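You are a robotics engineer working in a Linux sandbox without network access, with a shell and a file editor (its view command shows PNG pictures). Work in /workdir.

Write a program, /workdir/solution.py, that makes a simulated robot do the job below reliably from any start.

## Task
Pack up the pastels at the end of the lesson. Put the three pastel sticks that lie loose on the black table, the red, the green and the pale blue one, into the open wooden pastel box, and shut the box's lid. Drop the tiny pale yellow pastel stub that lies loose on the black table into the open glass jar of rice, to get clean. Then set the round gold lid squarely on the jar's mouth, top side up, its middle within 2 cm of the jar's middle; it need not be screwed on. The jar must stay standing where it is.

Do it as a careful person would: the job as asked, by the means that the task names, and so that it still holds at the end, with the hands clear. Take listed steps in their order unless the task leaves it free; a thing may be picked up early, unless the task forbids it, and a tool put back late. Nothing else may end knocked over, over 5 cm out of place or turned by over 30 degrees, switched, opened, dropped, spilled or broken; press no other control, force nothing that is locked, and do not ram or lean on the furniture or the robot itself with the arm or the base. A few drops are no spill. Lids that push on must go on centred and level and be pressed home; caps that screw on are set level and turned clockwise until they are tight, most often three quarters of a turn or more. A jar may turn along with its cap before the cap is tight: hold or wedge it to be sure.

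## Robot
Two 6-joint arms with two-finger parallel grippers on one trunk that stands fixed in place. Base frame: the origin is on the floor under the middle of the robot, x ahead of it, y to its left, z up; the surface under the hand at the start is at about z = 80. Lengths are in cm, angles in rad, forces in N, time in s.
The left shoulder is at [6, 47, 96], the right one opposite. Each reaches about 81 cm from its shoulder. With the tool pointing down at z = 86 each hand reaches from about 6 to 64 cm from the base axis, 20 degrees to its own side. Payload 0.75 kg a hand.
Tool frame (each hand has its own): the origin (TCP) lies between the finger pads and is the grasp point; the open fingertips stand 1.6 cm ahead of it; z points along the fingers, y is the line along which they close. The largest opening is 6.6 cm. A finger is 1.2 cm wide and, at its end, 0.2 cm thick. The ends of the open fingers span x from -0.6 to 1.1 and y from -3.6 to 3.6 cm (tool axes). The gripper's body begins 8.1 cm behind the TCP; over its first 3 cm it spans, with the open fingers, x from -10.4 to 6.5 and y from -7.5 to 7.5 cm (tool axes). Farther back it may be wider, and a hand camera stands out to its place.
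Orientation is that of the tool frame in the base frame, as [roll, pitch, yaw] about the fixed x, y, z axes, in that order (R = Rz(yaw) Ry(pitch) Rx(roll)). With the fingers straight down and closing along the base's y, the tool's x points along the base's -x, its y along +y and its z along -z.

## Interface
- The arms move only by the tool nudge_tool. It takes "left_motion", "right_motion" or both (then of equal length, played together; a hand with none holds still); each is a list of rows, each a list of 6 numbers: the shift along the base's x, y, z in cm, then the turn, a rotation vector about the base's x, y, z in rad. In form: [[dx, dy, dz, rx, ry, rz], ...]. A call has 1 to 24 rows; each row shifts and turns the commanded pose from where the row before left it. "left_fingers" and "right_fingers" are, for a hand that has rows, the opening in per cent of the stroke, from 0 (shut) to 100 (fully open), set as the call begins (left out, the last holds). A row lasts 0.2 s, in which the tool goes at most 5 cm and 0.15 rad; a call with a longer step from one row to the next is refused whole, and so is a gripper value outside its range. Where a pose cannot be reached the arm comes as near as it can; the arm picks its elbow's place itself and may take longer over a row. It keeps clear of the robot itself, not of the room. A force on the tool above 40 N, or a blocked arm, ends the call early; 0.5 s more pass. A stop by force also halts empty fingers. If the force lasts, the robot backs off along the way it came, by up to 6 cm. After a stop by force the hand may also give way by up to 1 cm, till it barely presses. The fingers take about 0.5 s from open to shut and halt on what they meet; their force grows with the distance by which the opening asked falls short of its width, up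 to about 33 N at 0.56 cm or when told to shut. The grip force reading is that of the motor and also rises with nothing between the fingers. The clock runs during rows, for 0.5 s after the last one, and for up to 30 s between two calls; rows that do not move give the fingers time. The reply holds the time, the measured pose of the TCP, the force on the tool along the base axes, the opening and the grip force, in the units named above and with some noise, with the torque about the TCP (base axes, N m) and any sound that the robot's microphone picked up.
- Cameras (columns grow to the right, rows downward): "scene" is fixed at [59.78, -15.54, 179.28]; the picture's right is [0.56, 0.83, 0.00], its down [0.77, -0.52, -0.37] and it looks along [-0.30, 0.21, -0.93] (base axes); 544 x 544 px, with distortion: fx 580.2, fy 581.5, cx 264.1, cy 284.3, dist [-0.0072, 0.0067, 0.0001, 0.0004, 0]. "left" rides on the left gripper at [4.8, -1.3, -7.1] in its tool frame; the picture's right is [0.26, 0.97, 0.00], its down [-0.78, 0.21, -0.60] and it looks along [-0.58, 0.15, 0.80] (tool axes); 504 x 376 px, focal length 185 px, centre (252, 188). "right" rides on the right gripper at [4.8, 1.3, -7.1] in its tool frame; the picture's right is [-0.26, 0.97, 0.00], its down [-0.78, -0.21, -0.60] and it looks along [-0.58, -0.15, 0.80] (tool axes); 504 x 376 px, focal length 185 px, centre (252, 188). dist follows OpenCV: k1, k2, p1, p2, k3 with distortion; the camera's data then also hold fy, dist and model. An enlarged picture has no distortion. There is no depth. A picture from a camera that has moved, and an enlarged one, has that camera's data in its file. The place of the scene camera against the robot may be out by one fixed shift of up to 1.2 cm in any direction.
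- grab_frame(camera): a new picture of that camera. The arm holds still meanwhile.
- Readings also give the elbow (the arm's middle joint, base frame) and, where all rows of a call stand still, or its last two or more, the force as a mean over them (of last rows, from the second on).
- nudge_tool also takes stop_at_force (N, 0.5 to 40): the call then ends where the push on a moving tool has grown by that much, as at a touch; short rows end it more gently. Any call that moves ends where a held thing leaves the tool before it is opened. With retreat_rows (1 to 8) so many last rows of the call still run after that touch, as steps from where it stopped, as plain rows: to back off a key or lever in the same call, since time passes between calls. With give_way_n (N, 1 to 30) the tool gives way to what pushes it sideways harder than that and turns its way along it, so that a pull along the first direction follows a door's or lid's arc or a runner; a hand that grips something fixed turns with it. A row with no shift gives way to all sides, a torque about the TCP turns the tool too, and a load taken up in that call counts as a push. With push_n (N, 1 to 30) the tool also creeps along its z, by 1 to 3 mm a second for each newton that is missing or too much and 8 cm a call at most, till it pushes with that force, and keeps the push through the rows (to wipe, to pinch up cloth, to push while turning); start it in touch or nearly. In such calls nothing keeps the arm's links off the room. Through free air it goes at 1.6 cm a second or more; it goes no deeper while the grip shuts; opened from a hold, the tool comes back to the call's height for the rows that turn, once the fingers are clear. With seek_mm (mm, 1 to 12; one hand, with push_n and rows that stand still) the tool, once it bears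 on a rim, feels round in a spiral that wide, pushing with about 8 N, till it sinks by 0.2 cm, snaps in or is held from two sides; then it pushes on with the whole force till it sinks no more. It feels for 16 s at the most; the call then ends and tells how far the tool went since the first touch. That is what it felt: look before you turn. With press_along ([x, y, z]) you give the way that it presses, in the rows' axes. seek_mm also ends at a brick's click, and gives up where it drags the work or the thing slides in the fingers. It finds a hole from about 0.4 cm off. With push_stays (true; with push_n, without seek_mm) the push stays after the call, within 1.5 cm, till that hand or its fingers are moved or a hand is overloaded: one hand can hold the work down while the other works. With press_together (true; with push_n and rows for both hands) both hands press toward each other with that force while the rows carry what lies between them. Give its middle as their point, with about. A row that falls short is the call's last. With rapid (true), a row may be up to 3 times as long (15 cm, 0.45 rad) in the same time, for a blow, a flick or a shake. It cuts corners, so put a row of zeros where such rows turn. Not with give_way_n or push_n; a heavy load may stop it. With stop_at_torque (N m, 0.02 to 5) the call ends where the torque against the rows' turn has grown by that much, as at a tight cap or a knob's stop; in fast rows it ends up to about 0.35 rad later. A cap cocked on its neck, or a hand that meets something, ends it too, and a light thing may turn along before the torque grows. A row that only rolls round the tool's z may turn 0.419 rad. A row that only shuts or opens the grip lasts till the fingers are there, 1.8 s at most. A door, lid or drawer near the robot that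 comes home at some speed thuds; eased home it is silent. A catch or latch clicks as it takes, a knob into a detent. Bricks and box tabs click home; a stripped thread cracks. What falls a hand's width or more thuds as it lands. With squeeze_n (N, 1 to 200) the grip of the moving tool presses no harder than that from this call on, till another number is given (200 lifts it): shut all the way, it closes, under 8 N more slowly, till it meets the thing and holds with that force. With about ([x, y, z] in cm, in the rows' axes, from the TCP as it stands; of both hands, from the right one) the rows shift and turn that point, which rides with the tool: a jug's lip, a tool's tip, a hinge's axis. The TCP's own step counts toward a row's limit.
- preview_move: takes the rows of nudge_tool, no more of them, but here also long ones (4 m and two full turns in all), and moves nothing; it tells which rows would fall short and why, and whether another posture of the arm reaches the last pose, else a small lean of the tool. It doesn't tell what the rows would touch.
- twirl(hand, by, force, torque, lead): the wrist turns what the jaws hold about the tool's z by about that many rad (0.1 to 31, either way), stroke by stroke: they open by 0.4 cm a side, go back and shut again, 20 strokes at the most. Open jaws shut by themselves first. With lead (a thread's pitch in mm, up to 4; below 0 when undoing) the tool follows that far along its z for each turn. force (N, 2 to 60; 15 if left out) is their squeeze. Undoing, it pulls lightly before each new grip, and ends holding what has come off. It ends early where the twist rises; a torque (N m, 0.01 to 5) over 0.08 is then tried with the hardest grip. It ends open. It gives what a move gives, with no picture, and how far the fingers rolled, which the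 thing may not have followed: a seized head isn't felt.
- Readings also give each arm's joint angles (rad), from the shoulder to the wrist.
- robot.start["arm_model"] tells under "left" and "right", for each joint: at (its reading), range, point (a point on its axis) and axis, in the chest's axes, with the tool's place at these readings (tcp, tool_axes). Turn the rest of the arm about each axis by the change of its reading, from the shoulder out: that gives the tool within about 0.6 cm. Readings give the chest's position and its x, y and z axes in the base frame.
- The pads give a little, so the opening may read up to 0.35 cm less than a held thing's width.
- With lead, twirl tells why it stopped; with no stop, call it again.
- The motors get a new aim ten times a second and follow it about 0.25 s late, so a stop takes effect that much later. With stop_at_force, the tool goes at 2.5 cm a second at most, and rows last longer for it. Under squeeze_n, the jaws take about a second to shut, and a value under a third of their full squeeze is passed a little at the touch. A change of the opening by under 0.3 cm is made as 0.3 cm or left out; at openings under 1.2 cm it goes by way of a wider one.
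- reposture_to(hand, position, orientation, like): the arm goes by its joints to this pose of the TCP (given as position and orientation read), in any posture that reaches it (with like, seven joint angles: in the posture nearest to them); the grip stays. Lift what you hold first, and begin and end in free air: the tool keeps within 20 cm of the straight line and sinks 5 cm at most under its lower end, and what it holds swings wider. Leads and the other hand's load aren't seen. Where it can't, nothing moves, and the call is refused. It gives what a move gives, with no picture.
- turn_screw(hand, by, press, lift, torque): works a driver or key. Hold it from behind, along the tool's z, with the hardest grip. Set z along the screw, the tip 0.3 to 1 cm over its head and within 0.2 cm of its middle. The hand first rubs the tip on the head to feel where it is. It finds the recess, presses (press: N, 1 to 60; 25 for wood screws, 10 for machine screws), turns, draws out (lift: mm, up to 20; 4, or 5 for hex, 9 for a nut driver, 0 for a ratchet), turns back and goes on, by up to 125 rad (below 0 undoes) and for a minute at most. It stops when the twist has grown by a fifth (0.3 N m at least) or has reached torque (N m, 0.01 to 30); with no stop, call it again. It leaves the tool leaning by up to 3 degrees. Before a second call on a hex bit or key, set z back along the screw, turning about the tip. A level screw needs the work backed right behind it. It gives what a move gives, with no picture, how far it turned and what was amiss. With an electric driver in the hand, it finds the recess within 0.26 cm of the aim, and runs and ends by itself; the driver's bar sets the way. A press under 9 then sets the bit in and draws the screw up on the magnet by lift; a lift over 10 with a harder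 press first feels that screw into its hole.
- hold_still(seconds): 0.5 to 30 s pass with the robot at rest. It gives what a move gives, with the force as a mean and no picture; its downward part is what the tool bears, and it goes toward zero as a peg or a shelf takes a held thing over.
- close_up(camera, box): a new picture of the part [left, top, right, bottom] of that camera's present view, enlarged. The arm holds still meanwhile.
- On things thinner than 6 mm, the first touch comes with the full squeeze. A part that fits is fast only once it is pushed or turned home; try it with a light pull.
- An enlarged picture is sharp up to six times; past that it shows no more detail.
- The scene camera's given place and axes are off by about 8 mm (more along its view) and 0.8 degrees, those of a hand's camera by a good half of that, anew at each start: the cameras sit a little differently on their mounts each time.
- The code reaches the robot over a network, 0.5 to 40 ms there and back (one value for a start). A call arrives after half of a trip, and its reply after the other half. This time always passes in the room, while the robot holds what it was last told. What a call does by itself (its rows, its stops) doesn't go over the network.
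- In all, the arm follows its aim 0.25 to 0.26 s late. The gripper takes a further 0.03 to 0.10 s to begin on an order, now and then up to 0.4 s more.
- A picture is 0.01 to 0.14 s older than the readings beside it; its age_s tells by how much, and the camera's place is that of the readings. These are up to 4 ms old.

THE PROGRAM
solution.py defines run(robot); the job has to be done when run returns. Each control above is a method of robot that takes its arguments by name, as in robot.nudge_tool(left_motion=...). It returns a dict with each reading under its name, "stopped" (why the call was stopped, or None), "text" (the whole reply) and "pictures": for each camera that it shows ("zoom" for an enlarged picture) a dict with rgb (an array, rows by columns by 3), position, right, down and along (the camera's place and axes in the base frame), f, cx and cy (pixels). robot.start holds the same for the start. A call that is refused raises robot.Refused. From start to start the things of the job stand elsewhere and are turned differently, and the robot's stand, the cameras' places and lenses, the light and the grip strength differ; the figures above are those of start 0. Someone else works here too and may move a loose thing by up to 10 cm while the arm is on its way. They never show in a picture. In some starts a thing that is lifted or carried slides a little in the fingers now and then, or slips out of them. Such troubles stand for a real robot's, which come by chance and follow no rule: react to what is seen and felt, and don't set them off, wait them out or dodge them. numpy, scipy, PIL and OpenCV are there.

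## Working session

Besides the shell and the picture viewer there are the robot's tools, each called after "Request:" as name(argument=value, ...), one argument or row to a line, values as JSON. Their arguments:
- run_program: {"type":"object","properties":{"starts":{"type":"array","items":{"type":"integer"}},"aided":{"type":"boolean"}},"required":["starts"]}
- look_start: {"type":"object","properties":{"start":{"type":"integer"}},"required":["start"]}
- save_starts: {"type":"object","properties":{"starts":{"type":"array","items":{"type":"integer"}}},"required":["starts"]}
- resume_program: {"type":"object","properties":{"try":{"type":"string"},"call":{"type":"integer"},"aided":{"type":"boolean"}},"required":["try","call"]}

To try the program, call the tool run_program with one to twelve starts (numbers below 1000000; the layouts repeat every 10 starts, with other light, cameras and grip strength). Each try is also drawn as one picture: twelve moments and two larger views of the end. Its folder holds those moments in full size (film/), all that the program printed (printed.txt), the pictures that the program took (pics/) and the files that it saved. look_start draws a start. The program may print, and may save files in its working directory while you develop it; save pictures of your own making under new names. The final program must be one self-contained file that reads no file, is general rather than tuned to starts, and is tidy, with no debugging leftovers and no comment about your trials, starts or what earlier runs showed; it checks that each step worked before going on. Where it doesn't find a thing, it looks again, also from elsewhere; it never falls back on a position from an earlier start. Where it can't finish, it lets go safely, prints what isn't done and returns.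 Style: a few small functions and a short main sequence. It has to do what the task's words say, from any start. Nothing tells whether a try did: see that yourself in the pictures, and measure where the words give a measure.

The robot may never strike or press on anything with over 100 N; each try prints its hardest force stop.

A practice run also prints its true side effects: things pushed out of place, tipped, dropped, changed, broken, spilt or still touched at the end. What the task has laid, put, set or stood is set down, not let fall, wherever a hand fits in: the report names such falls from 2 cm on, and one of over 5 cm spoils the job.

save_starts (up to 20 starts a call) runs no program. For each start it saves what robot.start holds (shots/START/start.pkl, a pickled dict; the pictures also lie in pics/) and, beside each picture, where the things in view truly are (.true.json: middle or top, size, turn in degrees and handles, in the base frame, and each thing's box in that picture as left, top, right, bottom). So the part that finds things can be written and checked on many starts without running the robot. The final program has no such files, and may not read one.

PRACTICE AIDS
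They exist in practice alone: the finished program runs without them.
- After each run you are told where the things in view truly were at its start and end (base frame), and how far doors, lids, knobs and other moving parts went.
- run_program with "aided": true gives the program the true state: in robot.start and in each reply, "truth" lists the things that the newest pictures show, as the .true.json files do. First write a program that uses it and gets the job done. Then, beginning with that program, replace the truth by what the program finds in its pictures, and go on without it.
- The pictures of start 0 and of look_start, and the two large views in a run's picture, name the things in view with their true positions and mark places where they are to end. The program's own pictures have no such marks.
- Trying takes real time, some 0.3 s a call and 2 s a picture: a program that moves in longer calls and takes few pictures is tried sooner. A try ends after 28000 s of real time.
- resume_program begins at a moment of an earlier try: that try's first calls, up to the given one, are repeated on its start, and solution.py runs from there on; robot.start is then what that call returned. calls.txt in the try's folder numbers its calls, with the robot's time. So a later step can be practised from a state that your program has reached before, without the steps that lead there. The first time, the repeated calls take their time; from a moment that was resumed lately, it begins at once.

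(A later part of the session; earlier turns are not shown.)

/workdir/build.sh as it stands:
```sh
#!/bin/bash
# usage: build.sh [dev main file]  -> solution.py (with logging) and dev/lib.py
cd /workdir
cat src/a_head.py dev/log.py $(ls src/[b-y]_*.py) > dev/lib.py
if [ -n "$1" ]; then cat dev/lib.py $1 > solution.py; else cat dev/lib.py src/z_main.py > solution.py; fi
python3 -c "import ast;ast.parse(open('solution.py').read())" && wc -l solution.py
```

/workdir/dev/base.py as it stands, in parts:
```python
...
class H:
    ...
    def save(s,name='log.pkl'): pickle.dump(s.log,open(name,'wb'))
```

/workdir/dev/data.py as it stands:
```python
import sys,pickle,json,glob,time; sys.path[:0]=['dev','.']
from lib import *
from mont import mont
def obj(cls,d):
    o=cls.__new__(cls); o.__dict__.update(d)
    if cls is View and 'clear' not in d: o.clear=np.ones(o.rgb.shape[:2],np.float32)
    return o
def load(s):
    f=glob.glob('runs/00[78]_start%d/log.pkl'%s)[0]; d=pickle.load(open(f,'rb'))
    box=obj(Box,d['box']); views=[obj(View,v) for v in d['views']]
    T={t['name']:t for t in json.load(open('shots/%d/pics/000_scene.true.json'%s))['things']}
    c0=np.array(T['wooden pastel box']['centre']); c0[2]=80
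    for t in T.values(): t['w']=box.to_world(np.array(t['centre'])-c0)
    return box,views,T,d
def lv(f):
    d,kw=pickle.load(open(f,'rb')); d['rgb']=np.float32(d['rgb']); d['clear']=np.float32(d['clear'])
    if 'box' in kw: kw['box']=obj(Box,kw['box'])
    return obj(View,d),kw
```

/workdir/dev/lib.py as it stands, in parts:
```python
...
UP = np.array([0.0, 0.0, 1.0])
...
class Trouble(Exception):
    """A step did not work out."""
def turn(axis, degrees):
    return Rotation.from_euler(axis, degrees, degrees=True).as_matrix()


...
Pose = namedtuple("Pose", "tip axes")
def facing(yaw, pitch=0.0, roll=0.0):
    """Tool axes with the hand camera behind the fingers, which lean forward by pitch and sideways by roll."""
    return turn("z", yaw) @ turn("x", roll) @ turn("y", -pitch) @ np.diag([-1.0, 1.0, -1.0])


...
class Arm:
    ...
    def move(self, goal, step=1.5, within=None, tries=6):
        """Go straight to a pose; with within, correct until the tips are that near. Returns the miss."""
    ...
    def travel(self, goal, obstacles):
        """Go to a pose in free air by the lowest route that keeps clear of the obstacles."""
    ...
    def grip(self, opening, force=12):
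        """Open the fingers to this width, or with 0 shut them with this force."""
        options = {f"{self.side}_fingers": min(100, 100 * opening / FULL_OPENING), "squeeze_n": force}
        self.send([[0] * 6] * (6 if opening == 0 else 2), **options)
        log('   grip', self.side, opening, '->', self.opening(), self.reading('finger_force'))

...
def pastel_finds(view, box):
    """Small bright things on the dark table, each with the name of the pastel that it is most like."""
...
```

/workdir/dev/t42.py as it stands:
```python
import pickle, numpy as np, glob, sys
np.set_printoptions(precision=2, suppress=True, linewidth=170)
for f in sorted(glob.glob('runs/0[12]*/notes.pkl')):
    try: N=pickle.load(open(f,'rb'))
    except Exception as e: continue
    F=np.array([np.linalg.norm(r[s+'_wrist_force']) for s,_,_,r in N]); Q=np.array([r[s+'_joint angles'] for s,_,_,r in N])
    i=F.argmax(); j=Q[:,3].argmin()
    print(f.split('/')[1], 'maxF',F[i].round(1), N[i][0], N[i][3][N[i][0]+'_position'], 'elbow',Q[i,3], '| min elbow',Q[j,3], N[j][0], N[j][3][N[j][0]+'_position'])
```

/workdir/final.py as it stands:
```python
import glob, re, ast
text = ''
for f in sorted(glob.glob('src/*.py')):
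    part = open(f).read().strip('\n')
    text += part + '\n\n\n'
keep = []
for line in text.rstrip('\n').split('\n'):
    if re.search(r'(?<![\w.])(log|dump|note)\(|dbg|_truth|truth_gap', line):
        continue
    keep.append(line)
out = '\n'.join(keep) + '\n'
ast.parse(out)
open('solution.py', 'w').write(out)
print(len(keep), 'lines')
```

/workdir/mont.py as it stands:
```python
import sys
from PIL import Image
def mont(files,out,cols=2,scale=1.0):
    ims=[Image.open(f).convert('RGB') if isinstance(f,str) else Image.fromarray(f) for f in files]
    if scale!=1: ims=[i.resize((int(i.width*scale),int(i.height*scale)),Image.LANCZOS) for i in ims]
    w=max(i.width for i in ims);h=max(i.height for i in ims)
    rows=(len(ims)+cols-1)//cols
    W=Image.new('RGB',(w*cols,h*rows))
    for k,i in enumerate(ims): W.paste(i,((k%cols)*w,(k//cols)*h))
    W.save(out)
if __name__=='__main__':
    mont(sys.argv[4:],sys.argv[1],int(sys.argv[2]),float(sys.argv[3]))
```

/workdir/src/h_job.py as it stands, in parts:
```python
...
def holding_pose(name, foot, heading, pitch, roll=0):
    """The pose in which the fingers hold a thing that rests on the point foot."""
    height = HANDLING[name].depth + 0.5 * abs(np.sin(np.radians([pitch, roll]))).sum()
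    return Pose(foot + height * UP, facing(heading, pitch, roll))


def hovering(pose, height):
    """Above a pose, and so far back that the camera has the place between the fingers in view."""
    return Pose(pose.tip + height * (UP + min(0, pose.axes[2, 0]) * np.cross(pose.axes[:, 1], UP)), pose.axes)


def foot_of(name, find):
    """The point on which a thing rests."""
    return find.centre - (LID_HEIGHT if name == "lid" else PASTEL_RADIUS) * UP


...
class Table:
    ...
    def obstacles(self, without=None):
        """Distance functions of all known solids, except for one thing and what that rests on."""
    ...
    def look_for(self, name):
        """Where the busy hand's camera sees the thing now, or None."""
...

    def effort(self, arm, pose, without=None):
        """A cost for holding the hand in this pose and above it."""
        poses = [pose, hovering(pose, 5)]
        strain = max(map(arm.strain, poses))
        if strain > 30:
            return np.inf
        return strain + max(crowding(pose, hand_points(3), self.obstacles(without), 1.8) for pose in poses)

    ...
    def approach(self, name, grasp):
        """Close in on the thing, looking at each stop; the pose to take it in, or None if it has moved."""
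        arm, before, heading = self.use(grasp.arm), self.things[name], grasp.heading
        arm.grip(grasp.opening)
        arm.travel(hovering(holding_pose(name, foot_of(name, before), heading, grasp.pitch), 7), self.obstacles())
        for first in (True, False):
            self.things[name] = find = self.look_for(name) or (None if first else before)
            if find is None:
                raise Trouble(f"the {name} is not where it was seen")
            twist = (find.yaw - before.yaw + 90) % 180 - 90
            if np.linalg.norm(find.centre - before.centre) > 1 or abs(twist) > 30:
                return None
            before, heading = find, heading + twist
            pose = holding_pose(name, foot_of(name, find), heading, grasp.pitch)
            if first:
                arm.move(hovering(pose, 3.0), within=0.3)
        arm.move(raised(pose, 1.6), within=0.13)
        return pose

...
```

```bash
cd /workdir; python3 dev/t42.py | grep ^027; for r in runs/027_*/; do echo "$(basename $r): "; grep -h "^plan\|^SEAT\|^LOOKS\|MOVED\|AJAR" $r/log.txt | cut -c1-120; done | head -130; grep -n -B8 -A3 "TROUBLE" runs/027_start4433/log.txt | cut -c1-200; cat > dev/t43.py <<'EOF'
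from data import *
import lib, glob
from PIL import Image
ims=[]
for f in sorted(glob.glob('runs/027_start4433/v*redstick.pkl'))[:2]+sorted(glob.glob('runs/027_start51234/v*slot.pkl'))[:2]+sorted(glob.glob('runs/027_start774/v*slot.pkl'))[:2]:
    v,kw=lv(f)
    box=kw['box']
    if 'expected' in kw: print(f,kw['expected'],[(n,round(x.doubt,1),x.centre.round(1)) for n,x in pastel_finds(v,box)])
    ims.append(Image.fromarray(np.uint8(v.rgb*(0.6+0.4*v.clear[...,None]))))
W=Image.new('RGB',(504*3,376*2))
for i,im in enumerate(ims): W.paste(im.resize((504,376)),(i//2*504,i%2*376))
W.save('pics/r4433.png')
EOF
python3 dev/t43.py
```

```text
027_start2444 maxF 29.4 left [43.54, -2.4, 84.68] elbow 1.107 | min elbow 1.002 left [35.73, -6.44, 85.24]
027_start4433 maxF 28.8 right [34.31, -4.07, 96.89] elbow 1.049 | min elbow 0.997 right [34.27, -3.7, 98.12]
027_start447 maxF 29.0 right [51.95, -15.71, 97.63] elbow 1.068 | min elbow 0.944 left [49.1, 2.2, 89.02]
027_start4877 maxF 28.2 left [48.35, 2.85, 85.59] elbow 1.068 | min elbow 0.991 left [40.73, -1.15, 85.9]
027_start51234 maxF 30.9 left [43.22, -2.38, 84.76] elbow 1.002 | min elbow 0.934 left [43.4, -2.86, 86.27]
027_start774 maxF 31.8 left [43.54, -2.95, 85.68] elbow 0.958 | min elbow 0.915 left [43.6, -3.15, 86.42]
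027_start2444: 
plan red stick left 15 329.02 3.2 -0.7 -12 cost 8.27
plan red stick left 15 329.02 3.2 -0.7 -12 cost 5.61
   MOVED wooden pastel box [0.  0.1 0. ] t 57.9
   MOVED wooden pastel box [-0.1  0.1  0. ] t 59.2
LOOKS (np.False_, array([ 1.15, -0.3 ], dtype=float32)) 8.62
plan green stick left 25 3.69 3.2 -0.7 -12 cost 3.55
   MOVED wooden pastel box [0.  0.1 0. ] t 92.1
   MOVED wooden pastel box [-0.1  0.2  0. ] t 93.4
LOOKS (np.False_, array([-0.45, -0.77], dtype=float32)) 6.93
plan blue stick left 25 323.44 3.2 -0.7 0 cost 3.18
   MOVED wooden pastel box [ 0.  -0.3  0. ] t 121.5
LOOKS (np.False_, array([-0.25,  0.17], dtype=float32)) 7.94
   MOVED wooden pastel box [0.  0.1 0. ] t 144.6
   MOVED wooden pastel box [ 0.  -0.1  0. ] t 148.5
   MOVED wooden pastel box [0.1 0.  0. ] t 169.5
AJAR -0.16
plan stub right 0 105.26 3.2 30 0 cost 0.19
plan stub right 0 105.26 3.2 30 0 cost 0.17
plan lid right 15 135.0 6.6 30 0 cost 1.53
   MOVED rice jar [0.1 0.  0. ] t 255.3
SEAT [0. 0. 0.] -0.13 1.45
   MOVED rice jar [ 0.  -0.1  0. ] t 257.0
027_start4433: 
plan red stick left 15 350.3 3.2 -0.66 0 cost 3.27
plan red stick left 15 350.3 3.2 -0.66 0 cost 3.11
plan red stick left 15 350.42 3.2 -0.66 0 cost 3.21
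   MOVED wooden pastel box [0.  0.1 0. ] t 73.4
LOOKS (np.False_, array([ 1.05, -0.26], dtype=float32)) 8.27
plan green stick left 25 -157.46 3.2 -0.66 0 cost 2.63
LOOKS (np.False_, array([-0.26, -1.09], dtype=float32)) 9.5
plan blue stick left 25 51.75 3.2 -0.66 0 cost 1.12
   MOVED wooden pastel box [ 0.  -0.1  0. ] t 141.1
LOOKS (np.False_, array([-0.04, -0.06], dtype=float32)) 4.12
AJAR -0.16
plan stub right 0 55.84 3.2 330 0 cost 0.98
plan stub right 0 55.84 3.2 60 0 cost 0.04
plan lid right 0 30.0 6.6 60 0 cost 0.16
SEAT [0. 0. 0.] 0.03 8.82
   MOVED rice jar [ 0.  -0.1  0. ] t 291.8
   MOVED rice jar [0.  0.1 0. ] t 292.7
SEAT [0.06 0.11 0.  ] 0.0 2.99
027_start447: 
plan red stick left 15 344.56 3.2 -0.36 -12 cost 5.69
plan red stick left 15 344.56 3.2 -0.36 -6 cost 5.08
   MOVED wooden pastel box [0.  0.1 0. ] t 58.7
LOOKS (np.False_, array([ 1.04, -0.24], dtype=float32)) 8.37
plan green stick left 35 273.41 3.2 -0.36 0 cost 2.45
   MOVED wooden pastel box [-0.1  0.1  0. ] t 92.6
LOOKS (np.False_, array([-0.29, -1.11], dtype=float32)) 10.16
plan blue stick left -15 329.88 3.2 179.64 0 cost 3.55
   MOVED wooden pastel box [0.  0.1 0. ] t 121.5
LOOKS (np.False_, array([-0.11, -0.07], dtype=float32)) 7.1
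AJAR -0.24
plan stub right -15 18.71 3.2 180 0 cost 2.6
plan stub right 15 18.71 3.2 30 0 cost 2.33
plan lid right 15 45.0 6.6 30 0 cost 1.06
   MOVED rice jar [-0.1  0.   0. ] t 271.3
   MOVED rice jar [0.1 0.  0. ] t 273.8
SEAT [0. 0. 0.] -0.01 1.32
   MOVED rice jar [-0.1 -0.1  0. ] t 275.9
027_start4877: 
plan red stick left 15 344.03 3.2 -0.37 -12 cost 6.54
plan red stick left 15 344.03 3.2 -0.37 -6 cost 4.97
   MOVED wooden pastel box [0.  0.1 0. ] t 59.5
LOOKS (np.False_, array([ 1.08, -0.24], dtype=float32)) 8.57
plan green stick left 35 274.37 3.2 -0.37 0 cost 2.57
   MOVED wooden pastel box [-0.1  0.   0. ] t 98.7
LOOKS (np.False_, array([-0.23, -1.18], dtype=float32)) 10.54
plan blue stick left -15 330.11 3.2 179.63 0 cost 3.54
LOOKS (np.False_, array([-0.05, -0.13], dtype=float32)) 6.7
   MOVED wooden pastel box [0.1 0.  0. ] t 162.1
AJAR -0.2
   MOVED wooden pastel box [-0.1  0.   0. ] t 185.1
plan stub right -15 18.41 3.2 270 0 cost 2.58
plan stub right -15 18.41 3.2 180 0 cost 2.62
plan lid right 15 45.0 6.6 30 0 cost 1.06
   MOVED rice jar [0.  0.1 0. ] t 276.4
   MOVED rice jar [0.1 0.1 0.1] t 277.2
SEAT [0. 0. 0.] 0.74 1.25
   MOVED rice jar [-0.1 -0.2 -0.1] t 278.9
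   MOVED rice jar [0.1 0.  0. ] t 293.1
   MOVED rice jar [-0.1  0.   0. ] t 293.8
SEAT [0.04 0.12 0.  ] 0.6 4.27
   MOVED rice jar [-0.1  0.1  0.1] t 310.4
SEAT [-0.05 -0.02  0.  ] -0.06 0.42
   MOVED rice jar [-0.1  0.  -0.1] t 313.9
027_start51234: 
plan red stick left 15 329.08 3.2 -0.3 -12 cost 5.23
plan red stick left 15 329.08 3.2 -0.3 -12 cost 5.67
   MOVED wooden pastel box [0.  0.2 0. ] t 55.8
   MOVED wooden pastel box [-0.1  0.2  0. ] t 57.1
LOOKS (np.False_, array([ 1.11, -0.28], dtype=float32)) 9.58
plan green stick left 25 4.67 3.2 -0.3 -6 cost 3.26
LOOKS (np.False_, array([-0.47, -0.75], dtype=float32)) 10.15
plan blue stick left -15 322.41 3.2 179.7 0 cost 3.49
   MOVED wooden pastel box [ 0.  -0.1  0. ] t 118.6
LOOKS (np.False_, array([-0.26,  0.19], dtype=float32)) 7.47
AJAR -0.22
plan stub right 0 103.21 3.2 30 0 cost 0.15
plan stub right 0 103.21 3.2 30 0 cost 0.16
plan lid right 15 135.0 6.6 30 0 cost 1.53
   MOVED rice jar [0.  0.1 0. ] t 257.2
SEAT [0. 0. 0.] -0.04 0.76
   MOVED rice jar [-0.1 -0.1  0. ] t 259.1
027_start774: 
plan red stick left 15 330.15 3.2 0.5 -12 cost 7.31
plan red stick left 15 330.15 3.2 0.5 -12 cost 6.06
   MOVED wooden pastel box [0.  0.2 0. ] t 56.9
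LOOKS (np.False_, array([ 1.19, -0.35], dtype=float32)) 8.51
plan green stick left 25 5.01 3.2 0.5 -6 cost 3.26
   MOVED wooden pastel box [ 0.  -0.1  0. ] t 90.3
LOOKS (np.False_, array([-0.37, -0.85], dtype=float32)) 8.34
plan blue stick left 25 325.35 3.2 0.5 0 cost 3.31
   MOVED wooden pastel box [ 0.  -0.1  0. ] t 122.3
   MOVED wooden pastel box [0.  0.1 0. ] t 123.6
LOOKS (np.False_, array([-0.18,  0.12], dtype=float32)) 7.51
   MOVED wooden pastel box [ 0.  -0.1  0. ] t 168.4
AJAR -0.23
plan stub right 0 106.89 3.2 30 0 cost 0.19
plan stub right 0 106.89 3.2 30 0 cost 0.16
plan lid right 15 135.0 6.6 30 0 cost 1.52
   MOVED rice jar [0.  0.1 0. ] t 247.9
SEAT [0. 0. 0.] 0.8 1.27
   MOVED rice jar [ 0.  -0.1  0. ] t 249.6
SEAT [-0.11  0.06  0.  ] 0.02 0.92
15-calibrate left [0.1  0.53 0.2 ] 0.67
16-  look left [36.19 41.34 98.86] shift [1.62 0.99 0.06] turn [-1.72  0.58 -0.17] new [1.62 0.99 0.06] [-1.72  0.58 -0.17] area 550
17-plan red stick left 15 350.3 3.2 -0.66 0 cost 3.11
18-   grip left 3.2 -> 3.21 0.0
19-  travel left t 29.1 [35.98 31.2  87.28] height 84.5 fold 0 gap 5.74 rows 10
20-   arrived [-0.18  0.25 -0.28]
21-   move [35.98 31.2  87.28] err [ 0.06  0.05 -0.16] [ 0.2  -0.1   0.17] [-1.3, -0.6, -8.1]
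22-  look left [36.01 31.95 86.83] shift [ 1.4   1.71 -0.3 ] turn [-0.42  0.88  0.77] new [-0.04  0.69 -0.3 ] [0.08 0.58 0.5 ] area 316
23:TROUBLE the red stick is not where it was seen
24-  travel left t 34.6 [ 24.  42. 109.] height 84.5 fold 0 gap 9.65 rows 10
25-   arrived [ 0.02 -0.1  -0.02]
26-   move [ 24.  42. 109.] err [-0.11 -0.03 -0.11] [-0.17  0.25 -0.18] [8.0, -3.4, 7.4]
runs/027_start4433/v012_redstick.pkl (np.float64(0.07014365260556536), array([37.76, 30.9 , 80.68]), np.float64(170.3014710232898)) []
runs/027_start4433/v024_redstick.pkl (np.float64(0.20553723299470605), array([37.75, 30.9 , 80.68]), np.float64(170.42052422920074)) [('red stick', np.float64(0.5), array([37.7, 31. , 80.7])), ('red stick', np.float64(1.1), array([37.7, 31. , 80.7])), ('red stick', np.float64(3.5), array([37.7, 31. , 80.7]))]
```

View /workdir/pics/r4433.png

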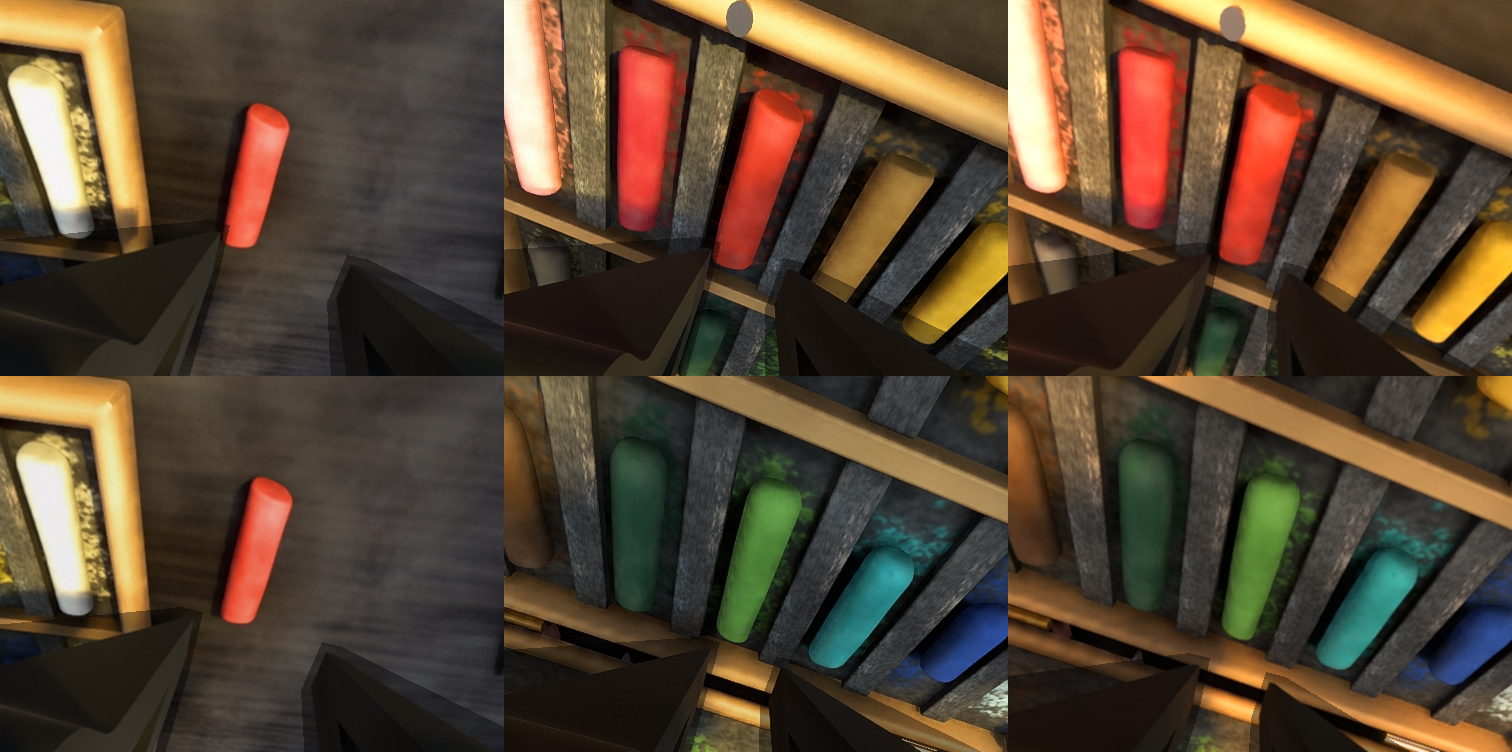

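```bash
cd /workdir; python3 - <<'EOF'
def edit(p, pairs):
    s=open(p).read()
    for old,new in pairs:
        assert s.count(old)==1, (p, old, s.count(old))
        s=s.replace(old,new)
    open(p,'w').write(s)
edit('src/h_job.py', [
('''    return Pose(foot + height * UP, facing(heading, pitch, roll))
''','''    aside = 1.1 * np.sin(np.radians(roll))  # room for the finger that leans out
    return Pose(foot + turn("z", heading) @ [0, aside, height], facing(heading, pitch, roll))
'''),
('''        arm.grip(grasp.opening)
        arm.travel(hovering(holding_pose(name, foot_of(name, before), heading, grasp.pitch), 7), self.obstacles())
        for first in (True, False):
            self.things[name] = find = self.look_for(name) or (None if first else before)
            if find is None:
                raise Trouble(f"the {name} is not where it was seen")
''','''        above = hovering(holding_pose(name, foot_of(name, before), heading, grasp.pitch), 7)
        arm.grip(grasp.opening)
        arm.travel(above, self.obstacles())
        for first in (True, False):
            self.things[name] = find = self.search_from(above, name) if first else self.look_for(name) or before
            if find is None:
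                raise Trouble(f"the {name} is not where it was seen")
'''),
('''    def effort(self, arm, pose, without=None):
''','''    def search_from(self, pose, name):
        """Look for a thing; a finger may hide it till that look has put the hand right, so look once more."""
        find = self.look_for(name)
        if find is None:
            self.busy.move(pose, within=0.2)
        return find or self.look_for(name)

    def effort(self, arm, pose, without=None):
'''),
])
EOF
./build.sh; for r in runs/02[367]_*/; do echo "$(basename $r): $(grep '^plan lid' $r/log.txt | tail -1)"; grep -h "^INHAND\|^SEAT" $r/log.txt | cut -c1-190; done
```

```text
1490 solution.py
023_start2000: plan lid right 0 30.0 6.6 30 cost 0.0
INHAND [ 0.02  0.01 -0.27] [ 0.21 -0.36  0.  ] 0.71 to mouth [2.56 1.36 2.94] ('TRUE', array([2.6 , 1.3 , 3.15]), 0)
INHAND [-0.07 -0.04 -0.11] [-0.04  1.76 -0.01] 0.75 to mouth [-0.09 -0.07  2.  ] ('TRUE', array([ 0.  , -0.1 ,  2.05]), 0)
INHAND [ 0.01  0.01 -0.09] [-0.18  0.96 -0.01] 0.77 to mouth [-0.09 -0.11  0.6 ] ('TRUE', array([0.1 , 0.  , 0.65]), 1)
SEAT [0. 0. 0.] -0.05 0.98
023_start2222: plan lid right 15 45.0 6.6 60 cost 1.01
INHAND [ 0.05  0.09 -0.35] [ 8.18 -5.33  0.01] 0.69 to mouth [1.23 1.91 3.08] ('TRUE', array([1.3 , 2.  , 3.35]), 10)
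INHAND [ 0.12  0.2  -0.36] [-0.06 -0.55 -0.  ] 0.67 to mouth [ 0.12 -0.02  1.96] ('TRUE', array([0.1 , 0.  , 2.25]), 0)
INHAND [ 0.12  0.2  -0.36] [-0.01  0.    0.  ] 0.67 to mouth [0.04 0.07 0.44] ('TRUE', array([0.1 , 0.  , 0.65]), 0)
SEAT [0. 0. 0.] -0.21 0.01
023_start2444: plan lid right 15 135.0 6.6 30 cost 1.53
INHAND [ 0.08  0.04 -0.1 ] [-0.36 -0.21  0.  ] 0.7 to mouth [2.09 1.31 3.34] ('TRUE', array([2.  , 1.3 , 3.35]), 1)
INHAND [ 0.06  0.03 -0.16] [ 1.23 -2.86 -0.01] 0.71 to mouth [-0.12  0.01  1.64] ('TRUE', array([-0.1 ,  0.  ,  1.75]), 2)
INHAND [ 0.07  0.04 -0.08] [0.19 1.09 0.  ] 0.78 to mouth [0.06 0.03 0.61] ('TRUE', array([0.  , 0.  , 0.65]), 0)
SEAT [0. 0. 0.] -0.04 1.1
023_start3209: plan lid right 0 345.0 6.6 60 cost 0.09
INHAND [ 0.01  0.02 -0.08] [ 0.69 -0.4   0.  ] 0.67 to mouth [1.47 2.62 3.48] ('TRUE', array([1.5 , 2.6 , 3.65]), 0)
INHAND [ 0.01  0.02 -0.07] [-0.07  0.53 -0.  ] 0.68 to mouth [-0.   -0.02  1.84] ('TRUE', array([0.  , 0.  , 2.05]), 1)
INHAND [ 0.02  0.03 -0.04] [0.74 0.48 0.  ] 0.71 to mouth [-0.04 -0.06  0.62] ('TRUE', array([0.  , 0.  , 0.75]), 1)
SEAT [0. 0. 0.] -0.03 0.88
026_start4433: plan lid right 0 30.0 6.6 60 cost 0.0
INHAND [ 0.02  0.03 -0.2 ] [ 0.   -0.74 -0.  ] 0.68 to mouth [1.37 2.63 3.2 ] ('TRUE', array([1.2 , 2.7 , 3.35]), 0)
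INHAND [ 0.01  0.02 -0.1 ] [0.28 1.89 0.01] 0.67 to mouth [ 0.03 -0.15  1.89] ('TRUE', array([ 0.  , -0.1 ,  1.95]), 1)
INHAND [ 0.02  0.03 -0.15] [0.32 0.74 0.  ] 0.67 to mouth [-0.07  0.    0.5 ] ('TRUE', array([0.1 , 0.  , 0.65]), 1)
SEAT [0. 0. 0.] -0.15 0.81
026_start4877: plan lid right 15 45.0 6.6 30 cost 1.06
INHAND [-0.14 -0.08 -0.07] [-0.06  1.05  0.  ] 0.75 to mouth [1.64 1.   3.32] ('TRUE', array([1.6 , 1.1 , 3.35]), 1)
INHAND [-0.14 -0.08 -0.09] [1.01 0.3  0.  ] 0.69 to mouth [ 0.02 -0.03  1.72] ('TRUE', array([0.  , 0.  , 1.75]), 0)
INHAND [-0.2  -0.12 -0.08] [ 0.36  0.48 -0.  ] 0.75 to mouth [-0.04 -0.11  0.53] ('TRUE', array([0.  , 0.  , 0.65]), 0)
SEAT [0. 0. 0.] -0.12 0.6
026_start51234: plan lid right 15 135.0 6.6 30 cost 1.53
INHAND [-0.04 -0.02 -0.39] [-0.29  0.51 -0.  ] 0.7 to mouth [1.9  1.09 3.24] ('TRUE', array([1.9 , 1.1 , 3.25]), 2)
INHAND [-0.05 -0.03 -0.38] [0.56 0.14 0.  ] 0.74 to mouth [-0.07 -0.18  1.74] ('TRUE', array([-0.1 , -0.1 ,  1.75]), 1)
INHAND [-0.08 -0.05 -0.32] [ 0.84 -0.33  0.  ] 0.75 to mouth [-0.02 -0.01  0.62] ('TRUE', array([0.  , 0.  , 0.65]), 0)
SEAT [0. 0. 0.] -0.03 0.9
027_start2444: plan lid right 15 135.0 6.6 30 0 cost 1.53
INHAND [-0.1  -0.06 -0.08] [ 0.3   0.79 -0.  ] 0.69 to mouth [1.79 1.05 3.47] ('TRUE', array([1.8 , 1.1 , 3.55]), 1)
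INHAND [-0.09 -0.05 -0.1 ] [ 0.08 -0.14  0.  ] 0.72 to mouth [ 0.   -0.03  1.83] ('TRUE', array([ 0.  , -0.1 ,  2.05]), 1)
INHAND [-0.1  -0.06 -0.08] [-0.34  1.41 -0.02] 0.8 to mouth [0.14 0.09 0.52] ('TRUE', array([0.  , 0.1 , 0.65]), 1)
SEAT [0. 0. 0.] -0.13 1.45
027_start4433: plan lid right 0 30.0 6.6 60 0 cost 0.16
INHAND [ 0.    0.01 -0.19] [ 0.19 -0.75 -0.  ] 0.66 to mouth [1.41 2.46 3.29] ('TRUE', array([1.3 , 2.5 , 3.55]), 0)
INHAND [-0.03 -0.05 -0.09] [ 1.55  1.48 -0.01] 0.67 to mouth [-0.01 -0.07  2.04] ('TRUE', array([0.  , 0.  , 2.15]), 1)
INHAND [-0.06 -0.1  -0.05] [ 7.68 -4.33 -0.09] 0.67 to mouth [-0.13 -0.17  0.68] ('TRUE', array([-0.1 ,  0.  ,  0.95]), 7)
SEAT [0. 0. 0.] 0.03 8.82
INHAND [-0.02 -0.04 -0.  ] [ 3.37 -1.3  -0.  ] 0.67 to mouth [1.37 2.63 3.66] ('TRUE', array([1.3 , 2.7 , 3.75]), 6)
INHAND [0.01 0.02 0.01] [1.04 0.26 0.01] 0.66 to mouth [0.02 0.08 1.89] ('TRUE', array([0.  , 0.1 , 2.05]), 2)
INHAND [0.07 0.13 0.38] [-2.95  0.48 -0.01] 0.62 to mouth [0.1  0.09 0.65] ('TRUE', array([0.  , 0.  , 0.85]), 4)
SEAT [0.06 0.11 0.  ] 0.0 2.99
027_start447: plan lid right 15 45.0 6.6 30 0 cost 1.06
INHAND [0.04 0.03 0.08] [-0.23  0.68 -0.  ] 0.71 to mouth [1.88 1.23 3.59] ('TRUE', array([1.8 , 1.3 , 3.55]), 0)
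INHAND [0.02 0.01 0.1 ] [0.77 0.44 0.  ] 0.76 to mouth [-0.04  0.03  1.95] ('TRUE', array([-0.1 ,  0.1 ,  1.85]), 1)
INHAND [0.   0.   0.23] [0.53 1.2  0.  ] 0.75 to mouth [ 0.09 -0.    0.64] ('TRUE', array([0.  , 0.  , 0.65]), 1)
SEAT [0. 0. 0.] -0.01 1.32
027_start4877: plan lid right 15 45.0 6.6 30 0 cost 1.06
INHAND [-0.01 -0.    0.12] [-0.28  0.48  0.  ] 0.75 to mouth [1.91 1.18 3.45] ('TRUE', array([1.9 , 1.3 , 3.55]), 0)
INHAND [-0.02 -0.01  0.06] [ 0.25 -1.64 -0.01] 0.72 to mouth [-0.06 -0.1   1.63] ('TRUE', array([0.  , 0.  , 1.75]), 1)
INHAND [-0.03 -0.02  0.14] [ 1.19 -0.39 -0.01] 0.73 to mouth [0.09 0.16 1.39] ('TRUE', array([0.  , 0.  , 1.35]), 2)
SEAT [0. 0. 0.] 0.74 1.25
INHAND [0.   0.   0.12] [0.16 0.09 0.  ] 0.75 to mouth [2.03 1.17 3.65] ('TRUE', array([2.  , 1.2 , 3.75]), 0)
INHAND [0.  0.  0.1] [-0.16 -0.1   0.  ] 0.71 to mouth [-0.05  0.09  1.8 ] ('TRUE', array([-0.1 ,  0.1 ,  1.95]), 0)
INHAND [0.03 0.02 0.15] [-3.51  2.43 -0.02] 0.71 to mouth [0.13 0.23 1.25] ('TRUE', array([0.1 , 0.2 , 1.35]), 4)
SEAT [0.04 0.12 0.  ] 0.6 4.27
INHAND [0.05 0.03 0.14] [-3.55  3.12 -0.  ] 0.75 to mouth [1.86 1.19 3.74] ('TRUE', array([1.8 , 1.2 , 3.75]), 6)
INHAND [-0.08 -0.05  0.17] [-0.83  0.14  0.02] 0.75 to mouth [-0.2  -0.1   1.79] ('TRUE', array([-0.1 , -0.1 ,  1.85]), 1)
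INHAND [-0.04 -0.03  0.14] [-0.21  0.36  0.01] 0.72 to mouth [0.01 0.05 0.59] ('TRUE', array([0.2 , 0.  , 0.65]), 1)
SEAT [-0.05 -0.02  0.  ] -0.06 0.42
027_start51234: plan lid right 15 135.0 6.6 30 0 cost 1.53
INHAND [-0.1  -0.06 -0.24] [-0.23  0.04  0.  ] 0.71 to mouth [1.67 1.04 3.05] ('TRUE', array([1.6 , 1.  , 2.95]), 2)
INHAND [-0.13 -0.07 -0.22] [0.57 0.59 0.  ] 0.77 to mouth [-0.01  0.03  1.88] ('TRUE', array([0.  , 0.1 , 1.95]), 1)
INHAND [-0.14 -0.08 -0.22] [ 0.76 -0.02 -0.  ] 0.77 to mouth [-0.01  0.04  0.61] ('TRUE', array([0.  , 0.  , 0.65]), 1)
SEAT [0. 0. 0.] -0.04 0.76
027_start774: plan lid right 15 135.0 6.6 30 0 cost 1.52
INHAND [ 0.01  0.01 -0.18] [1.28 0.12 0.  ] 0.72 to mouth [2.05 1.07 3.45] ('TRUE', array([2.  , 1.  , 3.35]), 1)
INHAND [ 0.01  0.01 -0.23] [ 0.39 -0.39  0.01] 0.67 to mouth [-0.01 -0.01  1.77] ('TRUE', array([0.  , 0.  , 1.75]), 0)
INHAND [ 0.01  0.01 -0.12] [ 0.66  1.08 -0.01] 0.7 to mouth [0.12 0.17 1.45] ('TRUE', array([0.1 , 0.  , 1.45]), 1)
SEAT [0. 0. 0.] 0.8 1.27
INHAND [ 0.02  0.01 -0.09] [2.35 1.89 0.  ] 0.74 to mouth [2.   1.13 3.57] ('TRUE', array([2.  , 1.1 , 3.45]), 3)
INHAND [ 0.07  0.04 -0.16] [ 0.58 -0.82  0.05] 0.63 to mouth [0.02 0.08 1.86] ('TRUE', array([-0.1 ,  0.  ,  1.85]), 0)
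INHAND [-0.01 -0.   -0.09] [ 0.87 -0.31  0.03] 0.64 to mouth [-0.03  0.04  0.67] ('TRUE', array([0.  , 0.  , 0.65]), 0)
SEAT [-0.11  0.06  0.  ] 0.02 0.92
```

```bash
cd /workdir; python3 final.py; cp solution.py final_v2.py; awk 'length>120 {print FILENAME": "FNR}' solution.py; grep -c "" solution.py; grep -nP '(?<![\w.])(log|dump|note)\(|dbg|truth|pickle|open\(' solution.py
```

```text
1413 lines
1413
```

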